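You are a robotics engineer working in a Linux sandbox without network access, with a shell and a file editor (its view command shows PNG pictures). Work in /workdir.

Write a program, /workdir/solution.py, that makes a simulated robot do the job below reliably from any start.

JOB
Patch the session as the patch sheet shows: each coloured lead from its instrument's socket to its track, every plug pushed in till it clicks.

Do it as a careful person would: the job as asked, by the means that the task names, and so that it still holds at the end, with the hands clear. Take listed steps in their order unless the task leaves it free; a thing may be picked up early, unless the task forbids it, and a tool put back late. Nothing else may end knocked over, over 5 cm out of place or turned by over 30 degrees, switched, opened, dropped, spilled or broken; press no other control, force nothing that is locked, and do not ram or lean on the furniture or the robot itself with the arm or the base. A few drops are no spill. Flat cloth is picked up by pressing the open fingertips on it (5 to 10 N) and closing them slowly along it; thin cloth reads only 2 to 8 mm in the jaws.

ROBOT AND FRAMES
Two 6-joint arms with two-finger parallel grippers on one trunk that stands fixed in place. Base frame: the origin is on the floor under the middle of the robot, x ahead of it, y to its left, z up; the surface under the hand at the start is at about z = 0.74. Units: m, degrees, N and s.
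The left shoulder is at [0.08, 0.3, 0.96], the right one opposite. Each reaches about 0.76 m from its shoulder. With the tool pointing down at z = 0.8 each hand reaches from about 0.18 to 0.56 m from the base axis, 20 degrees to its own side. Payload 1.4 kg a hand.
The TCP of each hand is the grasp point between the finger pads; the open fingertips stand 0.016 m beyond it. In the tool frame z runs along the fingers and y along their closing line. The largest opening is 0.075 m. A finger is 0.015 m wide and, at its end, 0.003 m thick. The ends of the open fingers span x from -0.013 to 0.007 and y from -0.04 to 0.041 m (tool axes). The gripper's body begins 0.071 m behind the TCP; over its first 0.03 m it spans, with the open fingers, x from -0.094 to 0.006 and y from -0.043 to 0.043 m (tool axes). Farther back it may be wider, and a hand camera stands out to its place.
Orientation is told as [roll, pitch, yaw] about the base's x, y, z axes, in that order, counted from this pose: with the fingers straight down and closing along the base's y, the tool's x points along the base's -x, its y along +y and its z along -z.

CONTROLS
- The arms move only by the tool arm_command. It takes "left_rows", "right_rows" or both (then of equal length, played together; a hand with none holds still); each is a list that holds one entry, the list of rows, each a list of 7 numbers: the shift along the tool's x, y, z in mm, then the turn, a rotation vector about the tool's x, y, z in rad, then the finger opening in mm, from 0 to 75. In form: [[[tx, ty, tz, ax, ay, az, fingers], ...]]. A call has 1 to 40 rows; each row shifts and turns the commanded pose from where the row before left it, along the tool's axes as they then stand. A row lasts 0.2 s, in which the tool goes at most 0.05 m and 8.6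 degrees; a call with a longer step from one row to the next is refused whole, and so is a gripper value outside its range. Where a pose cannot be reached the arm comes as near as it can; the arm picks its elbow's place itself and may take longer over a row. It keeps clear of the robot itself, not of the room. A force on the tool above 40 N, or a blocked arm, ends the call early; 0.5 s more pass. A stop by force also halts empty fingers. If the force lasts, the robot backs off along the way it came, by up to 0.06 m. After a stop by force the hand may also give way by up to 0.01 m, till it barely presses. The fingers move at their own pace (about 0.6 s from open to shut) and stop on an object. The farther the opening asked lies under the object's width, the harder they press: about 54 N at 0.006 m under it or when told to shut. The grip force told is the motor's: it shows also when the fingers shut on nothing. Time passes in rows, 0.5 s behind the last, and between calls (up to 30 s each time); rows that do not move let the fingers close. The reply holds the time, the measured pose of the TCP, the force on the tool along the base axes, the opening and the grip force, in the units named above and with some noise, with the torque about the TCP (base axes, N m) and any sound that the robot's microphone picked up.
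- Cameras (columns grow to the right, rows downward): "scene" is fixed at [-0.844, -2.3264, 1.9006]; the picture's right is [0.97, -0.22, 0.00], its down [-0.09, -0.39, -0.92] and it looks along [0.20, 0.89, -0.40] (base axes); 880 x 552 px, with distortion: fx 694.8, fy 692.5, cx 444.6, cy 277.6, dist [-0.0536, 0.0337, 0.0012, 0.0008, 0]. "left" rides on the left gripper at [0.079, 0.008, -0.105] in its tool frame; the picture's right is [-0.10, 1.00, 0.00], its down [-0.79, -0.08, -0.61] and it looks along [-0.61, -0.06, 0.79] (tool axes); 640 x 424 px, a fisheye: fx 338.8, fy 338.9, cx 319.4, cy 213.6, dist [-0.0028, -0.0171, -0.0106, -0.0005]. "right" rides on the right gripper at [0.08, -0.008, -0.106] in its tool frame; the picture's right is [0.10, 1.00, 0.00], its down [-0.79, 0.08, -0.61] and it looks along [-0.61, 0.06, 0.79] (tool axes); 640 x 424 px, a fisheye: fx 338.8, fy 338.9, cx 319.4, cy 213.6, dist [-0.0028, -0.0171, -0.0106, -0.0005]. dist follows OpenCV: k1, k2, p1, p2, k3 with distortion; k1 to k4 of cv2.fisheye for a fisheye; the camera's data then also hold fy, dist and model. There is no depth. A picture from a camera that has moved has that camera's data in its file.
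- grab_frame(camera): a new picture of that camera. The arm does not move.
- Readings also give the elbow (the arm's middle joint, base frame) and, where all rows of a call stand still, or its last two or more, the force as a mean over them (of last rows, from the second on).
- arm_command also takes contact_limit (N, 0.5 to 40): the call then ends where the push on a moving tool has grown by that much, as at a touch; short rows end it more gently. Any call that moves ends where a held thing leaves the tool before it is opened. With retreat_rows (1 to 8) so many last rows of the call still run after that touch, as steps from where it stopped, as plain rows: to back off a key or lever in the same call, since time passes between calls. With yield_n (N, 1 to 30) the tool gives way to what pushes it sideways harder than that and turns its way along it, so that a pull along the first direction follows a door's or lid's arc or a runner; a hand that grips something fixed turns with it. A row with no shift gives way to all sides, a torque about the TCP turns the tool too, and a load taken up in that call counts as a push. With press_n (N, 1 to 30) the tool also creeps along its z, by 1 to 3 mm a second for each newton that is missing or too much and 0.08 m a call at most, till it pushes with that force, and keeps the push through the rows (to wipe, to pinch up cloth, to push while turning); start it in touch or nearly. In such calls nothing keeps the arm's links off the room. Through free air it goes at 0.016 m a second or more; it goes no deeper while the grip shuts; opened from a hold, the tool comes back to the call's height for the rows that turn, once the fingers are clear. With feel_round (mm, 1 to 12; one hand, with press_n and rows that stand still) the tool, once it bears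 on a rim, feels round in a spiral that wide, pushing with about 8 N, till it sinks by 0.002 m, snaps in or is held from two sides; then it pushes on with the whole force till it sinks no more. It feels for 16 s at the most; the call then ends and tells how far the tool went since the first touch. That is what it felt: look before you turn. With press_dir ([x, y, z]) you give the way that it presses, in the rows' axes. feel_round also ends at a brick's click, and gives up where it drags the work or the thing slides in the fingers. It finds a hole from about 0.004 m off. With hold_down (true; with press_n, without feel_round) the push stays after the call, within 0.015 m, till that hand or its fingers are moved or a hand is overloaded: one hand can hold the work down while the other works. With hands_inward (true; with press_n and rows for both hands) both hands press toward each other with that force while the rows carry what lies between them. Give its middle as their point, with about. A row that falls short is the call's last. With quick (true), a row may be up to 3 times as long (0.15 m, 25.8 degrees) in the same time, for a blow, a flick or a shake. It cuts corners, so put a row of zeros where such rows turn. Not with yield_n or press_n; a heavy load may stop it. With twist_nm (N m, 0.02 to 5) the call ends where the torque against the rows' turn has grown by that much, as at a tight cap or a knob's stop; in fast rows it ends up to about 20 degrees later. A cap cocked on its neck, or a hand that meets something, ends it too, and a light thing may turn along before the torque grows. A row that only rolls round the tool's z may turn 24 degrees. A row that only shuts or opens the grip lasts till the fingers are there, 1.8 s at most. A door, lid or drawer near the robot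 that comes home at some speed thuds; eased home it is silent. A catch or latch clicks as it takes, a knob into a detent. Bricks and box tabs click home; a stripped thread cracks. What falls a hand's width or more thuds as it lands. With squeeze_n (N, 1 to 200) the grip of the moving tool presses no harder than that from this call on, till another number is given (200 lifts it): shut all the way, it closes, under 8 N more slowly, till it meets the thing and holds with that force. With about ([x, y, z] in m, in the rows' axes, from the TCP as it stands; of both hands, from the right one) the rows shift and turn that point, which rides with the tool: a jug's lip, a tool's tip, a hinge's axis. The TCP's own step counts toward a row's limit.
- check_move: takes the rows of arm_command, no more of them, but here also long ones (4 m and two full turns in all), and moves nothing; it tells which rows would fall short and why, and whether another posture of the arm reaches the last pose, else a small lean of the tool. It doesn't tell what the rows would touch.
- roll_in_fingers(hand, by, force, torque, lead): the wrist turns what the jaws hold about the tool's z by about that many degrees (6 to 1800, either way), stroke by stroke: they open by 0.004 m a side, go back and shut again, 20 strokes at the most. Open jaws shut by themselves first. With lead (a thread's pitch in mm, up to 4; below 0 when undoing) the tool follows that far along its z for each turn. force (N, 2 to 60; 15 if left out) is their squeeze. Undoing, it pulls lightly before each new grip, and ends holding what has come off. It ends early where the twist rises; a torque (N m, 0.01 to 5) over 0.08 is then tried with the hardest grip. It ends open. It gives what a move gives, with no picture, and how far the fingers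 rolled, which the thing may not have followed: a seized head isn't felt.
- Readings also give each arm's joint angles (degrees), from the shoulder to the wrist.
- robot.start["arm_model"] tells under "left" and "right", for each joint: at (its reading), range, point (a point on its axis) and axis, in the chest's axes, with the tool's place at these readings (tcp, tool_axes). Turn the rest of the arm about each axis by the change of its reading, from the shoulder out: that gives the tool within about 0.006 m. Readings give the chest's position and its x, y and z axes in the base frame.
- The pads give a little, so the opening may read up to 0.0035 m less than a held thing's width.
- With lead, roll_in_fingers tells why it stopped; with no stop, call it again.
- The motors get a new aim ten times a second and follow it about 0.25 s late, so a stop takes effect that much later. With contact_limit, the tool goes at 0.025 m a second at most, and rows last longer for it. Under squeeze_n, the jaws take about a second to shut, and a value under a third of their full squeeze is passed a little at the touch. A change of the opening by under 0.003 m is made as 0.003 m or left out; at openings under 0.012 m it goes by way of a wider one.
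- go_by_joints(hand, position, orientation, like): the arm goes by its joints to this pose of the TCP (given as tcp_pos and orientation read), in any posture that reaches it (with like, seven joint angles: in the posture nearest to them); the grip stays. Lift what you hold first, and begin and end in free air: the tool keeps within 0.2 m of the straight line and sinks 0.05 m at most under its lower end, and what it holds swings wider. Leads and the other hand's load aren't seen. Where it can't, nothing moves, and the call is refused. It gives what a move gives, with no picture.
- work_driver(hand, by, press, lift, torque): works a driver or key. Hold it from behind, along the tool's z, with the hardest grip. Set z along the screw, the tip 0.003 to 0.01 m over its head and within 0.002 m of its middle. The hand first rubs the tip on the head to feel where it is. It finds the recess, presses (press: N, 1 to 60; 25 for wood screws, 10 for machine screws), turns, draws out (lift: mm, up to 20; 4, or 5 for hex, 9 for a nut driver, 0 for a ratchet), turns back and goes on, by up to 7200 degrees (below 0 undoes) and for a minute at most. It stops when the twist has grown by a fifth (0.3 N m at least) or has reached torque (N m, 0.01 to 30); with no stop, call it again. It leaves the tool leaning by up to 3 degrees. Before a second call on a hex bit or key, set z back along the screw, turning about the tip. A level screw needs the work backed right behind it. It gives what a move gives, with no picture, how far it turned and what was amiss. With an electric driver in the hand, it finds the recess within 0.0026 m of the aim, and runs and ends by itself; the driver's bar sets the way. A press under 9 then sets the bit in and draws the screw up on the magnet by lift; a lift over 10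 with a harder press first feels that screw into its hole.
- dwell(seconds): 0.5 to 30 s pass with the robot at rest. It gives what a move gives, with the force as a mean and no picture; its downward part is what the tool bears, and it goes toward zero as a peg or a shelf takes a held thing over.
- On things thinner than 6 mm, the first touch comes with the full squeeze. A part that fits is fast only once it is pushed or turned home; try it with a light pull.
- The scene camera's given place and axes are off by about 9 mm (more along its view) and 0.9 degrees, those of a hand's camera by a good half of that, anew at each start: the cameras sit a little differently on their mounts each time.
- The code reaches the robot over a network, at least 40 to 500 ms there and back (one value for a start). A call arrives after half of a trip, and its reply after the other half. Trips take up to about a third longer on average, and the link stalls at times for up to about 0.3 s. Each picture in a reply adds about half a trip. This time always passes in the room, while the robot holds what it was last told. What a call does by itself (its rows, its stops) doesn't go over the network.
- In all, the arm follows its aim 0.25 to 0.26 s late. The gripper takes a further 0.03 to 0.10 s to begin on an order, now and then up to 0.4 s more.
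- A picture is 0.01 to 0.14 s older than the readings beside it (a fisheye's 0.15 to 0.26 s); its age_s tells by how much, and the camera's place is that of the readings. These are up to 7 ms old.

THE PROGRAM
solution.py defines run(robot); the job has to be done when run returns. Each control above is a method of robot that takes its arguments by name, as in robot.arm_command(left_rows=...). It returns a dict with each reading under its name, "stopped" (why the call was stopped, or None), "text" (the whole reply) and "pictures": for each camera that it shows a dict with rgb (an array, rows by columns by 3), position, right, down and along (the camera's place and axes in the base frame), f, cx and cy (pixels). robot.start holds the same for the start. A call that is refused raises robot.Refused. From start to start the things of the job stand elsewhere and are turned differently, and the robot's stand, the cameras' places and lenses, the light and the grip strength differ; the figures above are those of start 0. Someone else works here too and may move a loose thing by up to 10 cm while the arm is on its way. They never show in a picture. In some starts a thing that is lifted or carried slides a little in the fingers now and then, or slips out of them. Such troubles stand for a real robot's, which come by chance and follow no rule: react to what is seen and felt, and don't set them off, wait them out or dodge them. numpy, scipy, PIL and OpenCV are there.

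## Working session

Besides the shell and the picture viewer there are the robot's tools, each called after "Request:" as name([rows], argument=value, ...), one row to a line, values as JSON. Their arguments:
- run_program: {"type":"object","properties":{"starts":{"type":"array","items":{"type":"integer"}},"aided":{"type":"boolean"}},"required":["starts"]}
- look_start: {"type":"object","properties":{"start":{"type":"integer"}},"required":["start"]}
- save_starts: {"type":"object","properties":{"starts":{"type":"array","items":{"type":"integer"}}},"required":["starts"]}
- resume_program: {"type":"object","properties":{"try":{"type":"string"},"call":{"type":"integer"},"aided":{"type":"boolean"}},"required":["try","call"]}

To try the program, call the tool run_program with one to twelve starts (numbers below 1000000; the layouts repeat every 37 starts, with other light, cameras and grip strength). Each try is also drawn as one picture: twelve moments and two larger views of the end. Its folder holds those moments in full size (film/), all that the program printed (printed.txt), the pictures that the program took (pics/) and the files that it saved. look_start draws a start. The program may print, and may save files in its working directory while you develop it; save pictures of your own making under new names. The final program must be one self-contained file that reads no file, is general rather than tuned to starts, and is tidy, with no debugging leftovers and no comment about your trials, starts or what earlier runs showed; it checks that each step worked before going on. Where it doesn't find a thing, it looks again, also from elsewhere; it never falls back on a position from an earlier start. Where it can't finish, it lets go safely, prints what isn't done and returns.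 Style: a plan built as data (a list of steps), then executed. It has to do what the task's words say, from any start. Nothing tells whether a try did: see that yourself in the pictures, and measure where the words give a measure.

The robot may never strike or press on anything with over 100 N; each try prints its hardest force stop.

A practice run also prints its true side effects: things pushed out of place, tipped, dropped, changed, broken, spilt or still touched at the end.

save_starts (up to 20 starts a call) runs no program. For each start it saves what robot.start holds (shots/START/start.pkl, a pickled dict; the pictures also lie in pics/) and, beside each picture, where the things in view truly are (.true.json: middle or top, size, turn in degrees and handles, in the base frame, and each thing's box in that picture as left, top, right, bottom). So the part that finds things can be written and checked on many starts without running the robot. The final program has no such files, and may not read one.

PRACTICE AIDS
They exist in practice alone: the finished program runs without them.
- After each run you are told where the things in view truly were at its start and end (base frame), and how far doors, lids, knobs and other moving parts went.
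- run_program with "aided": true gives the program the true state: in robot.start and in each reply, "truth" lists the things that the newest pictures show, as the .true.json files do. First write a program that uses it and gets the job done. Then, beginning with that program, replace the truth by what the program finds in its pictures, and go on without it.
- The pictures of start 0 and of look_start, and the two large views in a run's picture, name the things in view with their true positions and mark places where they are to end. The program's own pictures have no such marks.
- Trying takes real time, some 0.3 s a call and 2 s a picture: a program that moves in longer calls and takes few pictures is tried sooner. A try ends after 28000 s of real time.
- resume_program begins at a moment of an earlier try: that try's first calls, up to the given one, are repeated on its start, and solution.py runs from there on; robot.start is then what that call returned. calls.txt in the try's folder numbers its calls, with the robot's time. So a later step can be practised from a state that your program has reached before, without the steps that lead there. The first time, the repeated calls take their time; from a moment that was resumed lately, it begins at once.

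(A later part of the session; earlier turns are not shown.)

```bash
cd /workdir && cat src/40_hand.py src/50_bench.py
```

```text
class Hand:
    """An arm with its gripper and camera. Its poses are in the frame that the bay had at first."""

    STIFFNESS = np.array([280.0, 320.0, 300.0, 13.3, 13.0, 13.0])
    FLEX = np.array([0.0007] * 3 + [0.003] * 3)
    FLAW_SIZES = np.r_[0.05, 0.05, 0.003, 0.05, [0.005] * 3, [0.011] * 3, 0.01, 0.01, 0.04, 0.04, 0.08]

    def __init__(self, robot, side):
        self.robot, self.side = robot, side
        self.chain = Chain(robot.start["arm_model"][side], np.array(robot.start["chest position"]))
        self.joints = self.chain.home
        self.take(robot.start)
        self.aim, self.opening, self.resting, self.clicks = self.joints, 75.0, False, 0
        self.stand = np.eye(4)
        self.flaws = np.zeros(15)  # of the stand (4), the camera's mount (6) and the joints' zeros (5)
        self.mounts, self.sightings, self.fingertips = [], [], []
        self.mat = None
        self.note_fingers(View(robot.start["pictures"][side]))

    def take(self, reply):
        self.reply, name = reply, self.side + "_"
        self.read = frame(euler(*reply[name + "orientation"]) @ np.diag([-1.0, 1.0, -1.0]), reply[name + "tcp_pos"])
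        told = np.radians(np.array(reply[name + "joint angles"])[Chain.JOINTS])
        solved = self.chain.solve(self.read, told)
        self.joints = told if solved is None else solved
        self.width = reply[name + "grip_width"]
        self.load = np.r_[reply[name + "wrist_force"], reply[name + "torque"]]

    # What the readings truly mean

    def slip(self, joints, flaws):
        """How far the links lie from where the motors are read."""
        pose, axes, points = self.chain.unfold(joints)
        weight = np.cross(pose[:3, 3] - 0.12 * pose[:3, 2] - points, (0, 0, -1.0))
        return np.r_[0, flaws[10:]] + 0.03 * (weight * axes).sum(1)

    def footing(self, flaws):
        return frame(turn([0, 0, flaws[3]]), flaws[:3]) @ self.stand

    def truly(self, joints, flaws=None):
        flaws = self.flaws if flaws is None else flaws
        return self.footing(flaws) @ self.chain.forward(joints + self.slip(joints, flaws))

    def joints_for(self, pose):
        pose = inv(self.footing(self.flaws)) @ pose
        joints = self.chain.solve(pose, self.chain.guess(pose))
        return None if joints is None else joints - self.slip(joints, self.flaws)

    def allows(self, joints, spare=4.0):
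        """Whether the joints can stand so, with the hand and its camera clear of the robot's own base."""
        if self.chain.slack(joints) < spare:
            return False
        tool = self.chain.forward(joints)
        lens, grip = apply(tool, self.told_mount[:3, 3]), tool[:3, 3]
        least = 0.194 + 0.008 * abs(tool[1, 0]) + 0.0005 * (spare - 4)
        return lens[2] > 0.92 or abs(lens[1]) > 0.46 or (lens[0] > least and grip[0] > 0.238)

    def reaches(self, pose, spare=4.0):
        return self.allows(self.joints_for(pose), spare)

    def bearing(self, point):
        """The direction from the shoulder to a point, in degrees."""
        x, y, _ = point - apply(self.footing(self.flaws), self.chain.points[0])
        return math.degrees(math.atan2(y, x))

    def balls(self, joints):
        """Balls that take in the hand and the forearm at some joint angles."""
        points = apply(self.footing(self.flaws), self.chain.unfold(joints + self.slip(joints, self.flaws))[2])
        forearm = np.c_[np.linspace(points[2], points[3], 6), np.full(6, 0.04)]
        return np.vstack([np.c_[apply(self.truly(joints), HAND_BALLS[:, :3]), HAND_BALLS[:, 3]], forearm])

    @property
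    def pose(self):
        return self.truly(self.joints)

    @property
    def mount(self):
        return self.told_mount @ twist(self.flaws[4:10])

    def look(self):
        view = View(self.robot.grab_frame(camera=self.side)["pictures"][self.side])
        self.note_fingers(view)
        self.place(view)
        view.mat = self.mat
        return view

    def view_joints(self, view):
        joints = self.chain.solve(view.read @ inv(self.told_mount), view.joints)
        return view.joints if joints is None else joints

    def place(self, view):
        view.tool = self.truly(self.view_joints(view))
        view.pose = view.tool @ self.mount

    def note_fingers(self, view):
        """Notes where the camera is told to sit, and where it sees the tips of the open fingers."""
        view.joints = self.joints
        if len(self.mounts) < 9:
            self.mounts.append(inv(self.read) @ view.read)
            mean = np.mean(self.mounts, 0)
            self.told_mount = frame(nearest_rotation(mean[:3, :3]), mean[:3, 3])
        if self.width < 0.05:
            return
        light = np.log(view.rgb.max(2).astype(np.float32) + 20)
        u, v = np.meshgrid(*[np.arange(-14.0, 15.0)] * 2)
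        for side in (1, -1):
            depth = np.minimum(np.minimum(v, 2.3 + 0.28 * v + side * u), 0.8 * (2.3 + 0.76 * v - side * u))
            wedge = cv2.GaussianBlur(np.clip(0.5 - depth, 0, 1).astype(np.float32), (0, 0), 1.0)
            point = np.array([0.0055, side * (self.width / 2 + 0.0015), 0.0132])
            guess = view.pixels(apply(inv(self.told_mount), point))
            cut = cv2.getRectSubPix(light, (121, 121), tuple(map(float, guess)))
            best, offset = peak(cv2.matchTemplate(cut, wedge, cv2.TM_CCOEFF_NORMED))
            if best > 0.92:
                self.fingertips.append((point, guess + offset))

    def calibrate(self):
        """Fits the arm's flaws to the pictures of the bay and the fingertips; gives each picture's misfit."""
        views = self.sightings
        joints = [self.view_joints(view) for view in views]
        points, pixels = (np.array([tip[k] for tip in self.fingertips]) for k in (0, 1))

        def misfit(flaws):
            mount = self.told_mount @ twist(flaws[4:10])
            parts = [v.trust @ difference(v.surveyed, self.truly(q, flaws) @ mount) for v, q in zip(views, joints)]
            if len(points):
                parts.append((views[0].pixels(apply(inv(mount), points)) - pixels).ravel() / 0.8)
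            return np.r_[np.concatenate(parts), flaws / self.FLAW_SIZES]

        fit = least_squares(misfit, self.flaws, x_scale=self.FLAW_SIZES, loss="soft_l1", f_scale=2.0, max_nfev=25)
        self.flaws = fit.x
        return norm(fit.fun[:6 * len(views)].reshape(-1, 6), axis=1)

    # Moving

    def play(self, route, step=0.035, hold=0, **options):
        """Leads the joints' aims through a list of angles; tells why the arm stopped, if it did."""
        path, last = [], self.aim
        for joints in route:
            change = difference(self.chain.forward(last), self.chain.forward(joints))
            count = int(max(norm(change[:3]) / step, norm(change[3:]) / 0.11, np.abs(joints - last).max() / 0.11)) + 1
            path += list(np.linspace(last, joints, count + 1)[1:])
            last = joints
        path += [last] * hold
        for first in range(0, len(path), 40):
            poses = [self.chain.forward(joints) for joints in [self.aim, *path[first:first + 40]]]
            moves = [inv(a) @ b for a, b in zip(poses, poses[1:])]
            rows = [[*map(float, m[:3, 3] * 1000), *map(float, turn_vector(m[:3, :3])), self.opening] for m in moves]
            try:
                reply = self.robot.arm_command(**{self.side + "_rows": [rows]}, **options)
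            except self.robot.Refused as refusal:
                return f"refused ({refusal})"
            self.take(reply)
            self.aim, self.resting = path[first:first + 40][-1], False
            self.clicks += any(line.startswith("heard") and "snap" in line for line in reply["text"].splitlines())
            if reply["stopped"] or "out of reach" in reply["text"]:
                self.aim = self.joints
                return reply["stopped"] or "out of reach"
        return None

    def must(self, route, **options):
        stop = self.play(route, **options)
        if stop:
            raise Trouble(f"the {self.side} arm stopped: {stop}")

    def go(self, *poses, opening=None, step=0.035, hold=1):
        """Goes straight from pose to pose; the joints bridge any stretch that is out of reach."""
        if not self.reaches(poses[-1], 1.0):
            raise Trouble(f"the {self.side} arm does not reach that far")
        route, last = [], self.truly(self.aim)
        for pose in poses:
            change = difference(last, pose)
            count = int(max(norm(change[:3]) / step, norm(change[3:]) / 0.1) * 1.05) + 1
            route += [self.joints_for(displaced(last, change * (k + 1) / count)) for k in range(count)]
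            last = pose
        if opening is not None:
            self.opening = float(opening)
        route = [joints for joints in route if self.allows(joints, 1.0)]
        self.must(route, step=step, hold=hold)
        if norm(self.miss()[:3]) > 0.02:
            print("    resync", self.side, self.miss() * 1000)  # dbg
            self.aim = self.joints
            self.must(route[-1:], step=step, hold=hold)

    def travel(self, pose, opening=None, height=0.15):
        """Goes to a pose by a way that lies above the bay and the leads."""
        over = [shift(z=max(height - end[2, 3], 0)) @ end for end in (self.truly(self.aim), pose)]
        self.go(*over, pose, opening=opening)

    def rest(self):
        if not self.resting:
            place = (0.30, 0.46 if self.side == "left" else -0.46, 1.02)
            self.travel(self.footing(self.flaws) @ frame(tool_rotation(20), place))
            self.resting = True

    def fingers(self, opening):
        self.opening = float(opening)
        self.play([], hold=3)

    def miss(self):
        return difference(self.chain.forward(self.aim), self.read)

    @staticmethod
    def tremble(joints, size=1.0, rows=8):
        """Aims that swing about the joint angles less and less, so that friction lets the arm come to them."""
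        swing = np.radians([0.4, 0.4, 0.4, 1.0, 1.0, 1.0]) * size
        return [joints + swing * (1 - k / rows) * (-1) ** k for k in range(rows + 1)]

    def settle(self, pose):
        """Comes to a pose in free air as exactly as the arm can."""
        if not self.reaches(pose, 1.0):
            raise Trouble(f"the {self.side} arm does not reach that far")
        for _ in range(3):
            self.must(self.tremble(self.joints_for(pose), 1.3), step=0.02, hold=1)
            miss = self.miss()
            print("    settle", self.side, miss[:3] * 1000, np.degrees(miss[3:]))  # dbg
            if norm(miss[:3]) < 0.0022 and norm(miss[3:]) < 0.012:
                return
            self.aim = self.joints

    def strained(self):
        """The tool's pose, with the bending of the links under the present load."""
        return self.truly(self.joints + self.FLEX * (self.chain.jacobian(self.joints)[1].T @ self.load))

    def pressing(self, pose, force, point):
        """The joints' aims that hold the tool at a pose while it presses with a force at a point of the tool."""
        joints = self.joints_for(pose)
        if joints is None:
            raise Trouble(f"the {self.side} arm does not reach that far")
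        tool, jacobian = self.chain.jacobian(joints + self.slip(joints, self.flaws))
        force = self.footing(self.flaws)[:3, :3].T @ force
        torques = jacobian.T @ np.r_[force, np.cross(tool[:3, :3] @ point, force)]
        return joints + torques * (1 / self.STIFFNESS + self.FLEX)

    def hardest(self, pose, direction, point):
        """The most force that the tool can press with before the arm would count as blocked."""
        free = self.chain.forward(self.pressing(pose, 0 * direction, point))
        for force in range(28, 0, -1):
            aim = self.pressing(pose, force * direction, point)
            if self.chain.slack(aim) > 3 and norm(difference(free, self.chain.forward(aim))[:3]) < 0.108:
                return force
        return 0


# ---------------------------------------------------------------- getting to know the workplace

class Bench:
    """Both hands, and what their cameras show of the bay and the leads."""

    # Tool poses: x, y, z, lean and yaw in the base frame to look for the bay; with roll, in its frame, to survey it.
    SEARCH = [(0.31, -0.22, 0.97, 28, 0), (0.30, -0.10, 0.97, 35, 10), (0.33, -0.32, 0.95, 25, -10),
              (0.40, -0.20, 0.98, 25, 0), (0.33, 0.0, 0.97, 35, 20), (0.30, -0.42, 0.97, 35, -10)]
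    SURVEY = {"right": [(-0.10, 0.0, 0.17, 30, 0, 0), (-0.09, 0.15, 0.13, 25, -25, 0), (-0.08, 0.12, 0.08, 36, 0, -15),
                        (-0.12, 0.0, 0.12, 15, 0, 0), (-0.09, -0.02, 0.10, 45, 40, 0), (-0.08, -0.10, 0.08, 36, 0, 15),
                        (-0.09, -0.15, 0.13, 35, 25, 0), (-0.08, -0.14, 0.09, 28, -15, -15),
                        (-0.12, 0.0, 0.14, -5, 0, 0)],
              "left": [(-0.12, 0.20, 0.19, 25, -30, 0), (-0.09, 0.15, 0.13, 35, -25, 0), (-0.08, 0.15, 0.09, 36, 0, -10),
                       (-0.10, 0.18, 0.12, 20, -50, 0), (-0.08, 0.23, 0.10, 35, -45, 15),
                       (-0.10, 0.10, 0.10, 30, -20, -20), (-0.08, 0.14, 0.11, 48, -35, 0),
                       (-0.13, 0.17, 0.13, 5, -15, 0)]}

    def __init__(self, robot):
        self.left, self.right = Hand(robot, "left"), Hand(robot, "right")
        self.panel = Panel()
        self.bay = np.eye(4)
        self.seated = {}
        self.loose = {colour: [] for colour in TINTS}

    def other(self, hand):
        return self.left if hand is self.right else self.right

    def use(self, hand):
        self.other(hand).rest()
        return hand

    def mouth(self, socket, bay=None):
        return (self.bay if bay is None else bay) @ shift(*SOCKETS[socket])

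    def along(self, plug):
        """A plug's y in the bay's frame."""
        return (inv(self.bay) @ plug)[1, 3]

    def seated_plugs(self, colour=None):
        return [self.mouth(socket) @ shift(SHAFT - TIP) for socket, c in self.seated.items() if colour in (None, c)]

    def loose_plugs(self, but=None):
        plugs = [plug for plugs in self.loose.values() for plug in plugs]
        return [plug for plug in plugs if but is None or norm(plug[:3, 3] - but[:3, 3]) > 0.009]

    def spans(self, but):
        """The stretches along the bay that the other leads take up."""
        leads = [[self.along(plug) for plug in self.loose[c] + self.seated_plugs(c)] for c in TINTS if c != but]
        return [(min(places), max(places)) for places in leads if places]

    def room(self, pose, opening, plugs=()):
        """How far the hand at a pose is from the bay, from the seated plugs and from any others."""
        points = apply(pose, hand_points(opening))
        near = [plug for plug in [*self.seated_plugs(), *plugs] if norm(plug[:3, 3] - pose[:3, 3]) < 0.2]
        return min([gap_to_bay(points, self.bay).min()] + [gap_to_plug(points, plug).min() for plug in near])

    # The bay

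    def study(self):
        """Finds the bay and learns from it how far each arm's readings are from the truth."""
        for _ in range(3):
            self.panel, self.bay = Panel(), np.eye(4)
            self.find_bay()
            if not self.survey(self.right):
                continue
            self.panel.learn(self.right.sightings)
            if self.survey(self.left) and self.front_view().sees_bay and norm(self.bay[:2, 3]) < 0.006:
                return
        raise Trouble("the patch bay cannot be measured")

    def find_bay(self):
        hand = self.use(self.right)
        for x, y, z, lean, yaw in self.SEARCH:
            hand.travel(hand.footing(hand.flaws) @ frame(tool_rotation(lean, yaw), (x, y, z)))
            view = hand.look()
            view.pose = view.read
            bay = self.panel.search(view)
            if bay is not None:
                for each in (self.left, self.right):
                    each.stand = inv(placed(*bay[:2, 3], MAT_HEIGHT, heading(bay)))
                    each.flaws[:4], each.sightings = 0, []
                self.sight(hand, view, bay)
                return
        raise Trouble("the patch bay is not in sight")

    def sight(self, hand, view, bay):
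        self.panel.survey(view, bay)
        hand.sightings.append(view)
        return hand.calibrate()

    def survey(self, hand):
        """Looks at the bay from many sides; tells whether the pictures agree with each other."""
        self.use(hand)
        misfits = []
        for x, y, z, lean, yaw, roll in self.SURVEY[hand.side]:
            pose = frame(tool_rotation(lean, yaw, roll), (x, y, z))
            if not hand.reaches(pose):
                continue
            hand.go(pose, opening=75 if lean <= 20 else 40)
            view = hand.look()
            bay = self.panel.track(view, self.bay, 0.014, 1) if hand.sightings else None
            if bay is None:
                view.pose = view.read
                bay = self.panel.search(view)
            if bay is not None:
                misfits = self.sight(hand, view, bay)
        print(hand.side, np.round(misfits, 1), (hand.flaws / hand.FLAW_SIZES).round(1), len(hand.fingertips))  # dbg
        if len(misfits) < 3 or max(misfits) > 20:
            return False
        x, y = np.meshgrid(np.arange(-0.12, -0.02, 0.01), np.arange(-0.2, 0.2, 0.01))
        colours = []
        for view in hand.sightings:
            hand.place(view)
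            pixels = view.project(np.stack([x, y, 0 * x], -1))
            colours += list(sample(view.rgb, pixels)[view.inside(pixels)])
        colours = np.array(colours, float)
        hand.mat = np.median(colours[colours.sum(1) > np.median(colours.sum(1))], 0)
        return True

    def picture(self, hand):
        """A new picture; the bay's pose follows it if it shows the panel."""
        view = hand.look()
        self.note_bay(view, self.panel.track(view, self.bay, 0.012))
        return view

    def note_bay(self, view, bay):
        view.sees_bay = bay is not None
        if view.sees_bay:
            self.bay = placed(*bay[:2, 3], 0, heading(bay))
        view.bay = bay if view.sees_bay else self.bay

    def front_view(self, y=0.0):
        hand = self.use(self.right)
        hand.travel(self.bay @ frame(tool_rotation(30), (-0.09, y, 0.17)), opening=75)
        return self.picture(hand)

    def check_bay(self):
        """Makes sure of where the bay stands."""
        for y in (0.0, -0.1, 0.1):
            view = self.front_view(y)
            if not view.sees_bay:
                self.note_bay(view, self.panel.regain(view, self.bay))
            if view.sees_bay:
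                return
        raise Trouble("the patch bay is not in sight")

    # The leads

    def overhead(self, x, y, hand=None):
        """A picture from above of a place in the bay's frame, or None if no hand gets there."""
        place = apply(self.bay, (x, y, 0))
        hands = sorted((self.right, self.left), key=lambda h: abs(h.bearing(place)) - 25 * (not h.resting) - 90 * (h is hand))
        for lean, hand, turned in itertools.product((8, 18, 28), hands, (False, True)):
            rotation = tool_rotation(lean, hand.bearing(place) if turned else heading(self.bay))
            pose = frame(rotation, place - rotation @ (hand.mount[:3, 3] + 0.29 * np.array([-0.34, 0, 0.94])))
            if hand.reaches(pose) and self.room(pose, 0) > 0.015:
                self.use(hand).travel(pose, opening=0)
                return self.picture(hand)
        return None

    def tinted(self, view, colour):
        """Where a picture has a lead's colour, leaving out its seated plugs."""
        image = likeness(view.rgb, view.mat, colour)
        for plug in self.seated_plugs(colour):
            for point in apply(plug, np.outer(np.arange(-0.016, 0.02, 0.004), (1, 0, 0))):
                radius = 0.009 * view.focal[0] / norm(point - view.pose[:3, 3])
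                cv2.circle(image, tuple(int(round(c)) for c in view.project(point)), int(radius + 1), 0, -1)
        return image

    def wanted(self, colour):
        return 2 - len(self.seated_plugs(colour))

    def note_plugs(self, view, colour):
        """Adds the plugs of a colour that lie in a picture to those known; gives the ones seen."""
        seen = [plug for _, plug in lying_plugs(view, self.tinted(view, colour))][:self.wanted(colour)]
        known = [old for old in self.loose[colour] if all(norm(old[:3, 3] - new[:3, 3]) > 0.02 for new in seen)]
        self.loose[colour] = (seen + known)[:self.wanted(colour)]
        return seen

    def overview(self):
        for y in (0.38, 0.2, 0.02, -0.14, -0.33):
            view = self.overhead(-0.05, y)
            for colour in TINTS if view else ():
                self.note_plugs(view, colour)
        print("overview", {c: [fmt(p) for p in plugs] for c, plugs in self.loose.items()})  # dbg

    def find(self, colour):
        """Looks afresh for a lead's loose plugs, first where they were; gives the pictures taken."""
        known = self.loose[colour] or self.seated_plugs(colour)
        x, y, _ = apply(inv(self.bay), np.mean([plug[:3, 3] for plug in known], 0)) if known else (0, 0, 0)
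        x = min(x, 0.0 if abs(y) > BAY_HALF_WIDTH else -0.06)
        sweep = [(ahead, side) for ahead in (-0.07, -0.16, 0.05) for side in np.arange(-0.48, 0.5, 0.12)
                 if ahead < 0 or abs(side) > BAY_HALF_WIDTH]
        spots = [(x, y), (x - 0.03, y + 0.09), (x - 0.03, y - 0.09)]
        spots += sorted(sweep, key=lambda spot: math.hypot(3 * (spot[0] + 0.07), spot[1] - y))
        self.loose[colour], views = [], []
        for spot in spots:
            view = self.overhead(*spot)
            if view is None:
                continue
            views.append(view)
            for other in TINTS:
                if self.wanted(other) and (other == colour or len(views) == 1):
                    self.note_plugs(view, other)
            if len(self.loose[colour]) >= (self.wanted(colour) if len(views) < 5 else 1):
                break
        print("  found", colour, len(views), [fmt(p) for p in self.loose[colour]])  # dbg
        if not self.loose[colour]:
            raise Trouble(f"no loose {colour} plug is in sight")
        return views

    def examine(self, hand, colour, plug, views):
        """A plug's exact pose, from a close picture; the earlier ones tell whether it lies flat on the mat."""
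        view = self.picture(hand)
        close = [(view, self.tinted(view, colour))]
        guess = [*plug[:3, 3], math.radians(heading(plug)), -math.asin(plug[2, 0])]
        level, score = fit_plug(close, guess, [0.004, 0.004, 0, 0.1, 0])
        sights = [(v, self.tinted(v, colour)) for v in views]
        above = max(sights, key=lambda sight: outline_score(*sight, plug[None, :3, 3], plug[None, :3, 0], 0.002)[0])
        free, both = fit_plug(close + [above], guess, [0.004, 0.004, 0.004, 0.1, 0.1])
        print("  examine", round(score, 2), (level - guess)[:2] * 1000, "free", round(both, 2), (free - guess)[:3] * 1000, np.degrees(free[3:]))  # dbg
        if max(score, both) < 0.3:
            raise Trouble(f"the {colour} plug is not where it was")
        if abs(free[4]) > 0.1:
            return plug_pose(free)
        if abs(free[2] - guess[2]) > 0.003:
            level, _ = fit_plug(close, [*free[:4], 0], [0.002, 0.002, 0, 0.05, 0])
        return plug_pose(level)

    def depth_in(self, colour, socket, view):
        """How deep a plug of some colour is in a socket, or None if the picture shows none there."""
        mouth = self.mouth(socket, view.bay)
        guess = [*apply(mouth, (0.022 - TIP, 0, 0)), math.radians(heading(mouth)), 0]
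        fit, score = fit_plug([(view, likeness(view.rgb, view.mat, colour))], guess, [0.006, 0.001, 0.0006, 0.02, 0.02])
        depth = apply(inv(mouth), fit[:3])[0] + TIP
        print("  depth_in", colour, socket, view.sees_bay, round(score, 2), round(depth * 1000, 1))  # dbg
        return depth if score > 0.25 and depth > 0.006 else None
```

```bash
cd /workdir && cat src/55_sheet.py src/60_push.py src/70_patcher.py src/80_plan.py dev.py build.sh lib.py tools.py
```

```text
def read_sheet(bench):
    for x, y, z, lean, yaw in ((-0.03, -0.02, 0.22, 45, 32), (-0.03, -0.02, 0.22, 45, -32), (-0.06, 0.0, 0.25, 62, 0)):
        pose = bench.bay @ frame(tool_rotation(lean, yaw), (x, y, z))
        if bench.right.reaches(pose):
            bench.right.go(pose, opening=0)
            bench.right.look().tag = "sheet"
    return {"red": (0, 9), "orange": (1, 8), "yellow": (3, 10), "green": (4, 13), "blue": (5, 11), "purple": (6, 15),
            "white": (7, 14)}


# ---------------------------------------------------------------- pushing a plug home

class Holder:
    """The free hand, which presses the bay down so that it does not slide away from a plug."""

    FORCE = 21.0

    def __init__(self, bench, pusher, socket, aims):
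        self.bench, self.hand = bench, bench.other(pusher)
        self.keep_off = np.vstack([pusher.balls(joints) for joints in aims])
        self.pose, self.way = next(self.places(SOCKETS[socket, 1]), (None, None))
        self.touching = False

    def force(self, newtons):
        return self.hand.pressing(self.pose, np.array([0, 0, -newtons]), FINGERTIP)

    def places(self, y_socket):
        """Poses on the bay's top, with the way to them, that keep off the pusher; the nearest to the socket first."""
        hand, bay = self.hand, self.bench.bay
        side = 1 if hand.side == "left" else -1
        places = [y for y in side * np.linspace(-0.2, 0.2, 21) if side * (y - y_socket) > 0]
        for y, (lean, swing, x) in itertools.product(places, [
                (30, 0, 0.03), (40, 0, 0.03), (50, 0, 0.03), (50, 20, 0.05), (50, 40, 0.06), (65, 30, 0.06),
                (75, 40, 0.06), (75, 55, 0.06)]):
            spot = apply(bay, (x, y, BAY_HEIGHT))
            yaw = hand.bearing(spot) - side * swing
            pose = frame(tool_rotation(lean, yaw), spot) @ shift(*-FINGERTIP)
            way = [shift(*euler(0, 0, yaw) @ (-back, 0, up)) @ pose for back, up in ((0.10, 0.09), (0.01, 0.025))]
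            lens = apply(inv(bay) @ pose, hand.mount[:3, 3])
            if lens[2] < (0.118 if abs(lens[1]) < BAY_HALF_WIDTH + 0.05 else 0.06):
                continue
            route = [hand.joints_for(each) for each in (pose, *way)]
            if all(hand.allows(joints) for joints in route):
                route.append(hand.pressing(pose, np.array([0, 0, -15.0]), FINGERTIP))
                if all(gap_between(hand.balls(joints), self.keep_off) > 0.012 for joints in route):
                    print("  holder", hand.side, round(y, 2), lean, swing)  # dbg
                    yield pose, way

    def press(self):
        hand = self.hand
        hand.go(*self.way, opening=0)
        self.touching = True
        hand.go(shift(z=-0.003) @ self.pose, step=0.008, hold=0)
        for newtons in (6, min(self.FORCE, hand.hardest(self.pose, np.array([0, 0, -1.0]), FINGERTIP))):
            hand.must([self.force(newtons), *hand.tremble(self.force(newtons), 0.4, 4)], step=0.02)
            off = difference(self.pose, hand.strained())[:3]
            print("  hold", newtons, off * 1000, hand.load[:3])  # dbg
            if norm(off) > 0.02:
                raise Trouble("the free hand did not come to rest on the bay")

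    def leave(self):
        hand = self.hand
        if self.touching:
            hand.play([self.force(0)], step=0.025)
            hand.go(*self.way[::-1])
            self.touching = False
        if not hand.resting:
            hand.rest()


class Push:
    """A held plug on its way into a socket."""

    CIRCLE = ((1, 0), (1, 1), (0, 1), (-1, 1), (-1, 0), (-1, -1), (0, -1), (0, 0))
    FEELING = ((0, 0), (0, 1.8), (0, -1.8), (1.8, 0), (-1.8, 0))

    def __init__(self, hand, held, mouth, roll, depth):
        self.hand, self.held, self.mouth, self.roll, self.depth = hand, held, mouth, roll, depth
        self.aside, self.pitch, self.force = np.zeros(2), 0.0, 0.0
        self.clicks = hand.clicks

    @property
    def clicked(self):
        return self.hand.clicks > self.clicks and self.depth > 0.02

    def pose(self, depth, pitch=0.0, yaw=0.0):
        tilt = frame(euler(self.roll, self.pitch + pitch, yaw), (0, *self.aside))
        return self.mouth @ tilt @ shift(depth - TIP) @ inv(self.held)

    def aim(self, force, lead=0.0, pitch=0.0, yaw=0.0):
        return self.hand.pressing(self.pose(self.depth + lead, pitch, yaw), self.mouth[:3, 0] * force, self.held[:3, 3])

    def stroke(self, force, lead, wiggle):
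        """Presses along the socket while the plug is rocked a little; gives how far it went in."""
        hand, before, self.force = self.hand, self.depth, force
        route = [self.aim(force, lead, wiggle * pitch, wiggle * yaw) for pitch, yaw in self.CIRCLE if wiggle]
        stop = hand.play(route + hand.tremble(self.aim(force, lead), 0.6, 6), step=0.02, hold=1)
        tip = inv(self.mouth) @ hand.strained() @ self.held @ shift(TIP)
        self.depth = tip[0, 3]
        print("   F%2d p%4.1f" % (force, self.pitch), (tip[:3, 3] * 1000).round(1), np.degrees(turn_vector(tip[:3, :3])).round(1), hand.load[:3].round(), "SNAP" * self.clicked)  # dbg
        if stop and not self.clicked:
            self.force = 0.0
            raise Trouble(f"the push stopped: {stop}")
        if self.depth > 0.008:
            self.pitch += 0.4 * math.degrees(math.asin(tip[2, 0]))
            self.aside[0] += 0.5 * (tip[1, 3] - self.aside[0])
        return self.depth - before

    def enter(self):
        """Feels the tip into the hole."""
        for aside in self.FEELING:
            self.aside, self.depth = np.array(aside) / 1000, -0.004
            self.hand.settle(self.pose(self.depth))
            for _ in range(4):
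                self.stroke(2, 0.004, 0)
                if self.depth > 0.0065:
                    return
            self.ease()
        raise Trouble("the plug does not find its socket")

    def drive(self):
        """Presses harder and harder till the plug clicks."""
        most = self.hand.hardest(self.pose(SHAFT), self.mouth[:3, 0], self.held[:3, 3])
        force, idle = 4.0, 0
        for _ in range(30):
            easy = self.depth < 0.015 and force < 7
            gain = self.stroke(force, 0.004 if easy else 0.0015, 1.0 + 0.5 * idle)
            if self.clicked or self.depth > SHAFT + 0.007:
                return
            if gain < 0.0014:
                idle += force >= most
                force = min(force + (3 if force < 9 else 2), most)
            elif not easy:
                force = max(force, 7.0)
            if idle > 3:
                return

    def ease(self):
        if self.force:
            self.hand.play([self.aim(0), *self.hand.tremble(self.aim(0), 0.6, 4)], step=0.02)
            self.force = 0.0


# ---------------------------------------------------------------- patching

@dataclass(frozen=True)
class Step:
    """A plug of one colour is to go into one socket."""
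    colour: str
    socket: int

    def __str__(self):
        return f"{self.colour} plug into {'track' if self.socket >= 8 else 'instrument socket'} {self.socket % 8 + 1}"


@dataclass(frozen=True)
class Way:
    """How a hand can put a plug into a socket: its lean, and its roll about the plug."""
    hand: Hand
    lean: float
    roll: float


def must_lift(plug, partner, goal, lying):
    """Whether a lead has to go through the air, because sliding would drag it far or across a lying one."""
    crossed = any(min(plug, goal) < high and low < max(plug, goal) for low, high in lying)
    return crossed or abs(partner - goal) > 0.25


class Patcher:
    """Carries out the steps."""

    TRIES = 10
    FRONT = -0.013

    def __init__(self, bench):
        self.bench = bench
        self.carrier, self.held = None, None
        self.misses = []

    def do(self, step):
        """Tries a step till it is done; tells whether it is."""
        self.misses, troubled = [], False
        for _ in range(self.TRIES):
            try:
                if self.finish(step) if troubled and self.sticks(step) else self.fetch(step):
                    self.bench.seated[step.socket] = step.colour
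                    return True
            except Trouble as trouble:
                print(f"{step}: {trouble}")
                troubled = True
                self.let_go()
                self.bench.check_bay()
        return False

    # Choosing

    def ways(self, socket, leans=(40, 36, 32, 28)):
        bench, ways = self.bench, []
        for hand in (bench.left, bench.right) if SOCKETS[socket, 1] > 0.1 else (bench.right, bench.left):
            for lean in leans:
                for roll in (0, 12, -12, 20, -20):
                    poses = [self.before(socket, roll, depth) @ inv(grip_on(lean)) for depth in (SHAFT, 0.01, self.FRONT)]
                    if all(bench.room(pose, 19) > 0.002 and hand.reaches(pose) for pose in poses):
                        ways.append(Way(hand, lean, roll))
                        break
        return ways

    def before(self, socket, roll, depth):
        return self.bench.mouth(socket) @ frame(euler(roll, 0, 0)) @ shift(depth - TIP)

    def opening_for(self, hand, plug, grip, crowded=False):
        """How wide the fingers may be open to come down on a plug, or None if the hand cannot take it so."""
        pose = plug @ inv(grip)
        if not (hand.reaches(pose) and hand.reaches(shift(z=0.04) @ pose)):
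            return None
        others = [] if crowded else self.bench.loose_plugs(but=plug)
        for opening in (22,) if crowded else (34, 28, 22):
            if all(self.bench.room(shift(z=z) @ pose, opening, others) > 0.002 for z in np.arange(0, 0.1, 0.015)):
                return opening
        return None

    def haul(self, colour, plug, goal):
        """How a lead gets to a place along the bay by one plug: the cost, and where its other plug is to land."""
        bench = self.bench
        y = bench.along(plug)
        cost = 0.3 * sum(norm(plug[:3, 3] - miss) < 0.015 for miss in self.misses)
        partners = [other for other in bench.loose[colour] if other is not plug]
        lying = [(bench.along(other),) * 2 for c in TINTS if c != colour for other in bench.loose[c]]
        if bench.wanted(colour) == 1 or (partners and not must_lift(y, bench.along(partners[0]), goal, lying)):
            return cost + 0.2 * abs(y - goal), None
        side = np.sign((inv(plug) @ partners[0])[1, 3]) if partners else 1
        for extra, sides in ((0.1, (side,)), (0.2, (-side,))):
            lane = free_lane(goal, bench.spans(colour), sides)
            if lane is not None:
                return cost + extra, lane
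        return cost + 0.5, goal - 0.045 * np.sign(goal)

    def resting_places(self, step):
        """Poses on the mat before the bay where a plug may be laid, each with its cost."""
        bench, goal = self.bench, SOCKETS[step.socket, 1]
        anchors = [bench.along(plug) for plug in bench.seated_plugs(step.colour)]
        spans = bench.spans(step.colour) + [(y, y) for y in anchors]
        for y in np.arange(-0.26, 0.261, 0.01):
            if all(abs(y - anchor) < 0.17 for anchor in anchors):
                cost = 0.3 * abs(y - goal) + 15 * max(0.04 - room_at(y, spans), 0) + 3 * max(abs(y) - 0.21, 0)
                for yaw in (0, 20, -20, 40, -40, 60, -60, 80, -80):
                    yield cost + 0.0005 * abs(yaw), bench.bay @ placed(self.FRONT - TIP, y, BARREL_RADIUS, yaw)

    # The steps of a try

    def fetch(self, step):
        """Takes a loose plug to its socket and pushes it in, or else lays it where that can be done next."""
        bench, goal = self.bench, SOCKETS[step.socket, 1]
        views = bench.find(step.colour)
        ways = self.ways(step.socket)
        if not ways:
            raise Trouble("no hand gets at the socket")
        plug = min(bench.loose[step.colour], key=lambda plug: self.haul(step.colour, plug, goal)[0])
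        for way in ways:
            opening = self.opening_for(way.hand, plug, grip_on(way.lean))
            if opening:
                break
        else:
            self.rearrange(step, ways, views)
            return False
        lane = self.haul(step.colour, plug, goal)[1]
        print(step, way.hand.side, way.lean, way.roll, "opening", opening, "lane", lane, fmt(plug))  # dbg
        if not self.pick(way.hand, step.colour, plug, grip_on(way.lean), opening, views):
            self.lay_aside(step)
            return False
        self.carry(step.colour, self.before(step.socket, way.roll, self.FRONT), lane)
        return self.insert(step, way, self.FRONT)

    def rearrange(self, step, ways, views):
        """Moves a plug that cannot be taken the right way to where it can."""
        bench = self.bench
        places = list(self.resting_places(step))
        grips = [grip_on(lean, backward) for backward in (False, True) for lean in (35, 20, 5)]
        for crowded in (False, True):
            options = []
            for plug, hand in itertools.product(bench.loose[step.colour], (bench.right, bench.left)):
                openings = [(grip, self.opening_for(hand, plug, grip, crowded)) for grip in grips]
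                openings = [(grip, opening) for grip, opening in openings if opening]
                for cost, place in places if openings else ():
                    extra, lane = self.haul(step.colour, plug, bench.along(place))
                    stays = [(bench.along(p),) * 2 for p in bench.loose[step.colour] if p is not plug and lane is None]
                    extra += 15 * max(0.04 - room_at(bench.along(place), stays), 0)
                    options.append((cost + extra, plug, hand, openings, place, lane))
            for _, plug, hand, openings, place, lane in sorted(options, key=lambda option: option[0]):
                for grip, opening in openings:
                    if (all(hand.reaches(shift(z=z) @ place @ inv(grip)) for z in (0, 0.06))
                            and any(way.hand.reaches(place @ inv(grip_on(way.lean)), 8) for way in ways)):
                        print(step, "rearrange", hand.side, fmt(plug), "to", fmt(place), "lane", lane)  # dbg
                        self.pick(hand, step.colour, plug, grip, opening, views)
                        return self.lay(step.colour, place, lane)
        raise Trouble("no hand gets at the plug")

    def pick(self, hand, colour, plug, grip, opening, views):
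        """Takes a plug by its barrel; tells whether it lay level, so that its pose in the fingers is known well."""
        bench = self.bench
        self.misses.append(plug[:3, 3])
        bench.use(hand).travel(shift(z=0.035) @ plug @ inv(grip), opening)
        exact = bench.examine(hand, colour, plug, views)
        pose = exact @ inv(grip)
        hand.settle(shift(z=0.010) @ pose)
        hand.go(shift(z=-0.0025) @ pose, step=0.005, hold=0)
        hand.must(hand.tremble(hand.joints_for(shift(z=-0.0015) @ pose), 0.7, 6), hold=1)
        hand.fingers(0)
        held = inv(hand.pose) @ exact
        print("  picked", hand.width, (held - grip)[:3, 3] * 1000)  # dbg
        if not 0.011 < hand.width < 0.0155:
            hand.fingers(opening)
            raise Trouble("the fingers did not close on the plug's barrel")
        self.misses.pop()
        self.take_up(hand, held)
        bench.loose[colour] = [other for other in bench.loose[colour] if other is not plug]
        return abs(exact[2, 0]) < 0.05

    def take_up(self, hand, held):
        """Notes a plug's pose in the fingers, which have centred it between them."""
        axis = held[:3, 0] * (1, 0, 1) / norm(held[[0, 2], 0])
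        side = np.array([0, np.sign(held[1, 1]), 0])
        self.carrier = hand
        self.held = frame(np.array([axis, side, np.cross(axis, side)]).T, held[:3, 3] * (1, 0, 1))

    def move(self, colour, way, step=0.02):
        """Leads the held plug through some poses and checks that it is still there."""
        hand = self.carrier
        try:
            hand.go(*[pose @ inv(self.held) for pose in way], step=step)
        finally:
            if hand.width < 0.01:
                self.bench.loose[colour].append(hand.pose @ self.held)
                self.carrier = None
        if self.carrier is None:
            raise Trouble("the plug slipped out of the fingers")

    def carry(self, colour, goal, lane=None):
        """Takes the held plug to a pose; given a lane, the whole lead goes by air and its other plug lands there."""
        bench = self.bench
        start, end = inv(bench.bay) @ self.carrier.pose @ self.held, inv(bench.bay) @ goal
        (x, y, z), (end_x, end_y, end_z) = start[:3, 3], end[:3, 3]
        lifted = shift(z=max(0.034 - z, 0)) @ start
        way = [lifted, shift(min(self.FRONT - TIP - x, 0)) @ lifted]
        if lane is None:
            sense = np.sign(end_y - y)
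            places = [apply(inv(bench.bay), plug[:3, 3]) for plug in bench.seated_plugs() + bench.loose_plugs()]
            between = [p for p in places if -0.02 < sense * (p[1] - y) < abs(end_y - y) + 0.01]
            height = max([end_z, lifted[2, 3]] + [p[2] + 0.035 for p in between])
            free = max(min([sense * (p[1] - y) - 0.04 for p in between], default=0.6 * abs(end_y - y)), 0)
            share = free / max(abs(end_y - y), 1e-3)
            turned = heading(start) + share * wrapped(heading(end) - heading(start))
            way.append(placed(way[-1][0, 3] + share * (end_x - way[-1][0, 3]), y + sense * free, height, turned))
        else:
            over = np.mean([y] + [bench.along(plug) for plug in bench.loose[colour]])
            way = [lifted] + [placed(-0.05, over, up, heading(start) * share, pitch) for up, pitch, share in
                              ((0.13, 0, 1), (0.22, -20, 0.6), (0.32, -40, 0.3), (0.45, -45, 0))]
            touchdown = placed(-0.03, lane, 0, heading(end) / 2)
            way += [touchdown @ placed(ahead, share * (end_y - lane), up, 0, pitch) for ahead, up, pitch, share in
                    ((-0.02, 0.45, -45, 0), (0.05, 0.39, -45, 0), (0.05, 0.32, -45, 0), (0.02, 0.25, -35, 0.2),
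                     (-0.02, 0.18, -20, 0.6))]
            height = 0.115
            bench.loose[colour] = [bench.bay @ touchdown @ shift(-TIP, 0, BARREL_RADIUS)]
        way += [shift(z=height - end_z) @ end, end]
        self.move(colour, [bench.bay @ pose for pose in way], 0.02 if lane is None else 0.016)

    def lay(self, colour, place, lane=None):
        hand = self.carrier
        self.carry(colour, shift(z=0.012) @ place, lane)
        self.move(colour, [shift(z=-0.001) @ place], 0.005)
        hand.fingers(24)
        self.carrier = None
        self.bench.loose[colour].append(place)
        hand.go(shift(z=0.04) @ place @ inv(self.held), step=0.015)

    def lay_aside(self, step):
        """Lays the held plug on the nearest free part of the mat."""
        bench, hand = self.bench, self.carrier
        own = [(bench.along(plug),) * 2 for plug in bench.loose[step.colour]]
        here = bench.along(hand.pose)

        def cost(item):
            y = bench.along(item[1])
            return item[0] + abs(y - here) + 15 * max(0.04 - room_at(y, own), 0)

        for _, place in sorted(self.resting_places(step), key=cost):
            pose = place @ inv(self.held)
            if hand.reaches(pose) and all(bench.room(shift(z=z) @ pose, 24) > 0.002 for z in (0, 0.02, 0.04, 0.06)):
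                return self.lay(step.colour, place)
        raise Trouble("there is no room to lay the plug down")

    def mouth_seen(self, hand, socket):
        view = self.bench.picture(hand)
        print("  bay", view.sees_bay, view.bay[:3, 3] * 1000, np.degrees(turn_vector(view.bay[:3, :3])), getattr(view, "marks", 0))  # dbg
        if not view.sees_bay:
            raise Trouble("the bay is not where it was")
        return self.bench.mouth(socket, view.bay)

    def insert(self, step, way, depth):
        """Pushes the held plug home from some depth while the other hand holds the bay; tells whether it clicked."""
        bench, hand = self.bench, way.hand
        push = Push(hand, self.held, self.mouth_seen(hand, step.socket), way.roll, depth)
        holder = Holder(bench, hand, step.socket, [push.aim(0), push.aim(0, SHAFT - depth), push.aim(14, SHAFT - depth)])
        failure = None
        try:
            if holder.pose is not None:
                holder.press()
                push.mouth = self.mouth_seen(hand, step.socket)
            if depth < 0:
                push.enter()
            push.drive()
        except Trouble as trouble:
            failure = trouble
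        push.ease()
        holder.leave()
        if push.depth > 0.012 or hand.width < 0.01:
            self.carrier = None
            hand.fingers(21)
            pose = hand.pose
            hand.go(shift(*push.mouth[:3, :3] @ euler(way.roll, 0, 0) @ (-0.012, 0, 0.05)) @ pose, step=0.012)
        else:
            self.move(step.colour, [push.pose(self.FRONT) @ self.held], 0.006)
            self.lay_aside(step)
        if not push.clicked:
            raise failure or Trouble("the plug did not click")
        return True

    def sticks(self, step):
        """Whether a picture shows a plug in the step's socket already."""
        view = self.bench.overhead(-0.02, SOCKETS[step.socket, 1] + 0.02)
        self.depth = self.bench.depth_in(step.colour, step.socket, view) if view else None
        return self.depth is not None

    def finish(self, step):
        """Takes hold anew of a plug that sticks in its socket, and pushes it home."""
        bench = self.bench
        for way in self.ways(step.socket, (50, 45, 40, 36)):
            hand, grip = bench.use(way.hand), grip_on(way.lean) @ shift(z=0.003)
            pose = self.before(step.socket, way.roll, self.depth) @ inv(grip)
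            hand.travel(shift(*bench.bay[:3, :3] @ euler(way.roll, 0, 0) @ (-0.005, 0, 0.035)) @ pose, 24)
            plug = self.mouth_seen(hand, step.socket) @ frame(euler(way.roll, 0, 0)) @ shift(self.depth - TIP)
            hand.go(plug @ inv(grip), step=0.008)
            hand.settle(plug @ inv(grip))
            hand.fingers(0)
            if not 0.011 < hand.width < 0.0155:
                hand.fingers(24)
                raise Trouble("the fingers did not close on the plug's barrel")
            self.take_up(hand, inv(hand.pose) @ plug)
            return self.insert(step, way, self.depth)
        raise Trouble("no hand gets at the plug")

    def let_go(self):
        """Puts down whatever is held, as low as can be, and takes both hands away."""
        if self.carrier is not None:
            hand, self.carrier = self.carrier, None
            plug = inv(self.bench.bay) @ hand.pose @ self.held
            for x in (min(plug[0, 3], self.FRONT - TIP), self.FRONT - TIP):
                way = [self.bench.bay @ placed(x, plug[1, 3], z, heading(plug)) @ inv(self.held) for z in (plug[2, 3], 0.012)]
                if hand.reaches(way[-1]):
                    with contextlib.suppress(Trouble):
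                        hand.go(*way, step=0.015)
                    break
            hand.fingers(26)
        for hand in sorted((self.bench.left, self.bench.right), key=lambda hand: -hand.pose[2, 3]):
            with contextlib.suppress(Trouble):
                hand.rest()


# ---------------------------------------------------------------- the plan

def plan_patch(sheet, lying):
    """The steps, lead by lead, in the order that leaves the fingers the most room."""
    def sockets_span(colour):
        return tuple(sorted(SOCKETS[list(sheet[colour]), 1]))

    def burden(colour, done):
        track = SOCKETS[sheet[colour][1], 1]
        waiting = [lying[c] for c in sheet if c != colour and c not in done]
        beside = sum(abs(SOCKETS[sheet[c][0], 1] - track) < 0.03 for c in done)
        covered = sum(any(room_at(y, [sockets_span(colour)]) < 0.035 for y in span) for span in waiting)
        cost = (0, 1, 100)[beside] + 20 * covered
        if must_lift(*sorted(lying[colour], key=lambda y: abs(y - track)), track, waiting):
            lane = free_lane(track, waiting + [sockets_span(c) for c in done])
            cost += 3 if lane is not None else 15
        return cost

    @functools.lru_cache(maxsize=None)
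    def best(done):
        options = [(burden(c, done) + best(done | {c})[0], (c, *best(done | {c})[1])) for c in sheet if c not in done]
        return min(options, key=lambda option: option[0], default=(0, ()))

    return [Step(colour, socket) for colour in best(frozenset())[1] for socket in sheet[colour][::-1]]


def run(robot):
    robot = Spy(robot)  # dbg
    bench = Bench(robot)
    patcher = Patcher(bench)
    undone = None
    try:
        bench.study()
        sheet = read_sheet(bench)
        bench.overview()
        lying = {}
        for colour in sheet:
            if len(bench.loose[colour]) < 2:
                bench.find(colour)
            places = [bench.along(plug) for plug in bench.loose[colour]]
            lying[colour] = (min(places), max(places))
        plan = plan_patch(sheet, lying)
        print("plan", [(s.colour, s.socket) for s in plan])  # dbg
        undone = list(plan)
        for step in plan:
            if patcher.do(step):
                undone.remove(step)
    except Trouble as trouble:
        print("Giving up:", trouble)
    finally:  # dbg
        dump(bench)  # dbg
    patcher.let_go()
    if undone is None:
        print("Not done: nothing is patched.")
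    for step in undone or ():
        print("Not done:", step)

import pickle, sys
np.set_printoptions(precision=1,suppress=True,linewidth=200)
VIEWS=[]
class Spy:
    def __init__(s,robot): s.r=robot; s.start=robot.start; s.Refused=robot.Refused; s.n=0; s.pics=0; Spy.me=s; s.t=0
    def __getattr__(s,k):
        f=getattr(s.r,k)
        def g(**kw):
            out=f(**kw); s.n+=1; s.t=out.get('time_s',s.t)
            if k=='grab_frame': s.pics+=1
            if k!='check_move':
                x=[p for l in out['text'].split('\n') if not l.startswith(('left_','right_','chest','time_s','taken')) and 'joints allow' not in l for p in [l]]
                x=[l for l in x if not l.startswith(('stops so far','heard: snap'))]
                if x: print('    !!',' | '.join(x)[:260])
            return out
        return g
_look=Hand.look
def look(self):
    v=_look(self); v.n=Spy.me.n; v.side=self.side; v.width=self.width; v.mount=self.mount
    f=sys._getframe(1); names=[]
    while f and len(names)<4: names.append(f.f_code.co_name); f=f.f_back
    v.tag='<'.join(n for n in names if n!='picture')
    v.held=getattr(getattr(Patcher,'me',None),'held',None) if getattr(getattr(Patcher,'me',None),'carrier',None) is self else None
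    v.seated=dict(Patcher.me.bench.seated)
    VIEWS.append(v); return v
Hand.look=look
_init=Patcher.__init__
def init(self,bench): _init(self,bench); Patcher.me=self
Patcher.__init__=init
def fmt(p): return (round(p[0,3]*1000),round(p[1,3]*1000),round(heading(p)))
def dump(bench):
    print('END calls',Spy.me.n,'pics',Spy.me.pics,'bay',fmt(bench.bay),'seated',len(bench.seated))
    pickle.dump(dict(views=[{k:x for k,x in v.__dict__.items() if k not in('rgb','grey')} for v in VIEWS],marks=bench.panel.marks),open('out.pkl','wb'))
_out=open('log.txt','w'); _print=print
def print(*a):
    _print('[%d]'%Spy.me.n,*a,file=_out,flush=True)
#!/bin/bash
cd /workdir; cat src/*.py $@ > solution.py; python3 -m py_compile solution.py
import glob
exec(''.join(open(f).read() for f in sorted(glob.glob('/workdir/src/*.py'))))
import cv2, numpy as np
def sheet(files, out, cols=3, scale=1.0, labels=None, rot=False):
    ims=[]
    for i,f in enumerate(files):
        im=cv2.imread(f) if isinstance(f,str) else f
        if rot: im=cv2.rotate(im,cv2.ROTATE_180)
        im=cv2.resize(im,None,fx=scale,fy=scale,interpolation=cv2.INTER_AREA if scale<1 else cv2.INTER_CUBIC)
        t=labels[i] if labels else (f[-28:] if isinstance(f,str) else str(i))
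        cv2.putText(im,str(t),(4,14),cv2.FONT_HERSHEY_SIMPLEX,0.45,(0,255,255),1)
        ims.append(im)
    h=max(i.shape[0] for i in ims); w=max(i.shape[1] for i in ims)
    rows=(len(ims)+cols-1)//cols
    S=np.zeros((rows*h,cols*w,3),np.uint8)
    for i,im in enumerate(ims):
        S[i//cols*h:i//cols*h+im.shape[0], i%cols*w:i%cols*w+im.shape[1]]=im
    cv2.imwrite(out,S)
```

```bash
cd /workdir && ./build.sh dev.py && echo ok
```

```text
ok
```

Request:
run_program(starts=[2])

```text
start 2: the program crashed; ended at 35 s after 21 calls; force stops 0; side effects: none; picture: runs/018_start2/film.png
truly, at the start (base frame, m): red jack lead middle [0.364, 0.114, 0.751]; red jack plug middle [0.467, 0.126, 0.755], turned -95.0 degrees; red jack plug middle [0.463, 0.083, 0.755], turned -95.0 degrees; orange jack lead middle [0.398, -0.495, 0.751]; orange jack plug middle [0.5, -0.473, 0.755], turned -90.0 degrees; orange jack plug middle [0.5, -0.517, 0.755], turned -90.0 degrees; yellow jack lead middle [0.338, -0.04, 0.751]; yellow jack plug middle [0.44, -0.018, 0.755], turned -90.0 degrees; yellow jack plug middle [0.44, -0.062, 0.755], turned -90.0 degrees; green jack lead middle [0.338, -0.28, 0.751]; green jack plug middle [0.44, -0.258, 0.755], turned -90.0 degrees; green jack plug middle [0.44, -0.302, 0.755], turned -90.0 degrees; blue jack lead middle [0.372, 0.205, 0.751]; blue jack plug middle [0.475, 0.218, 0.755], turned -95.0 degrees; blue jack plug middle [0.471, 0.174, 0.755], turned -95.0 degrees; purple jack lead middle [0.398, -0.59, 0.751]
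truly, at the end (base frame, m): red jack lead middle [0.364, 0.114, 0.751]; red jack plug middle [0.467, 0.126, 0.755], turned -95.0 degrees; red jack plug middle [0.463, 0.083, 0.755], turned -95.0 degrees; orange jack lead middle [0.398, -0.495, 0.751]; orange jack plug middle [0.5, -0.473, 0.755], turned -90.0 degrees; orange jack plug middle [0.5, -0.517, 0.755], turned -90.0 degrees; yellow jack lead middle [0.338, -0.04, 0.751]; yellow jack plug middle [0.44, -0.018, 0.755], turned -90.0 degrees; yellow jack plug middle [0.44, -0.062, 0.755], turned -90.0 degrees; green jack lead middle [0.338, -0.28, 0.751]; green jack plug middle [0.44, -0.258, 0.755], turned -90.0 degrees; green jack plug middle [0.44, -0.302, 0.755], turned -90.0 degrees; blue jack lead middle [0.372, 0.205, 0.751]; blue jack plug middle [0.475, 0.218, 0.755], turned -95.0 degrees; blue jack plug middle [0.471, 0.174, 0.755], turned -95.0 degrees; purple jack lead middle [0.398, -0.59, 0.751]
Traceback (most recent call last):
  File "solution.py", line 1523, in run
    bench.study()
    ~~~~~~~~~~~^^
  File "solution.py", line 848, in study
    self.panel.learn(self.right.sightings)
    ~~~~~~~~~~~~~~~~^^^^^^^^^^^^^^^^^^^^^^
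  File "solution.py", line 190, in learn
    cuts = [self.patch(v, inv(v.pose) @ v.bay, place, self.HALF) for v in views]
                          ~~~~~~~~~~~~^~~~~~~
ValueError: matmul: Input operand 1 does not have enough dimensions (has 0, gufunc core with signature (n?,k),(k,m?)->(n?,m?) requires 1)
```

```bash
cd /workdir && sed -i 's/cuts = \[self.patch(v, inv(v.pose) @ v.bay, place, self.HALF) for v in views\]/cuts = [self.patch(view, inv(view.surveyed), place, self.HALF) for view in views]/' src/20_panel.py && ./build.sh dev.py && cat runs/018_start2/log.txt
```

```text
[21] right [1.9 3.4 1.3 2.9 1.9 2.3 1.5 1.  2.8 2.2] [ 0.1 -0.  -0.4  1.  -0.3  0.1  1.9 -0.2  0.  -0.9 -0.3 -0.6  0.6 -0.5  0.9] 6
[21] END calls 21 pics 10 bay (0, 0, 0) seated 0
```

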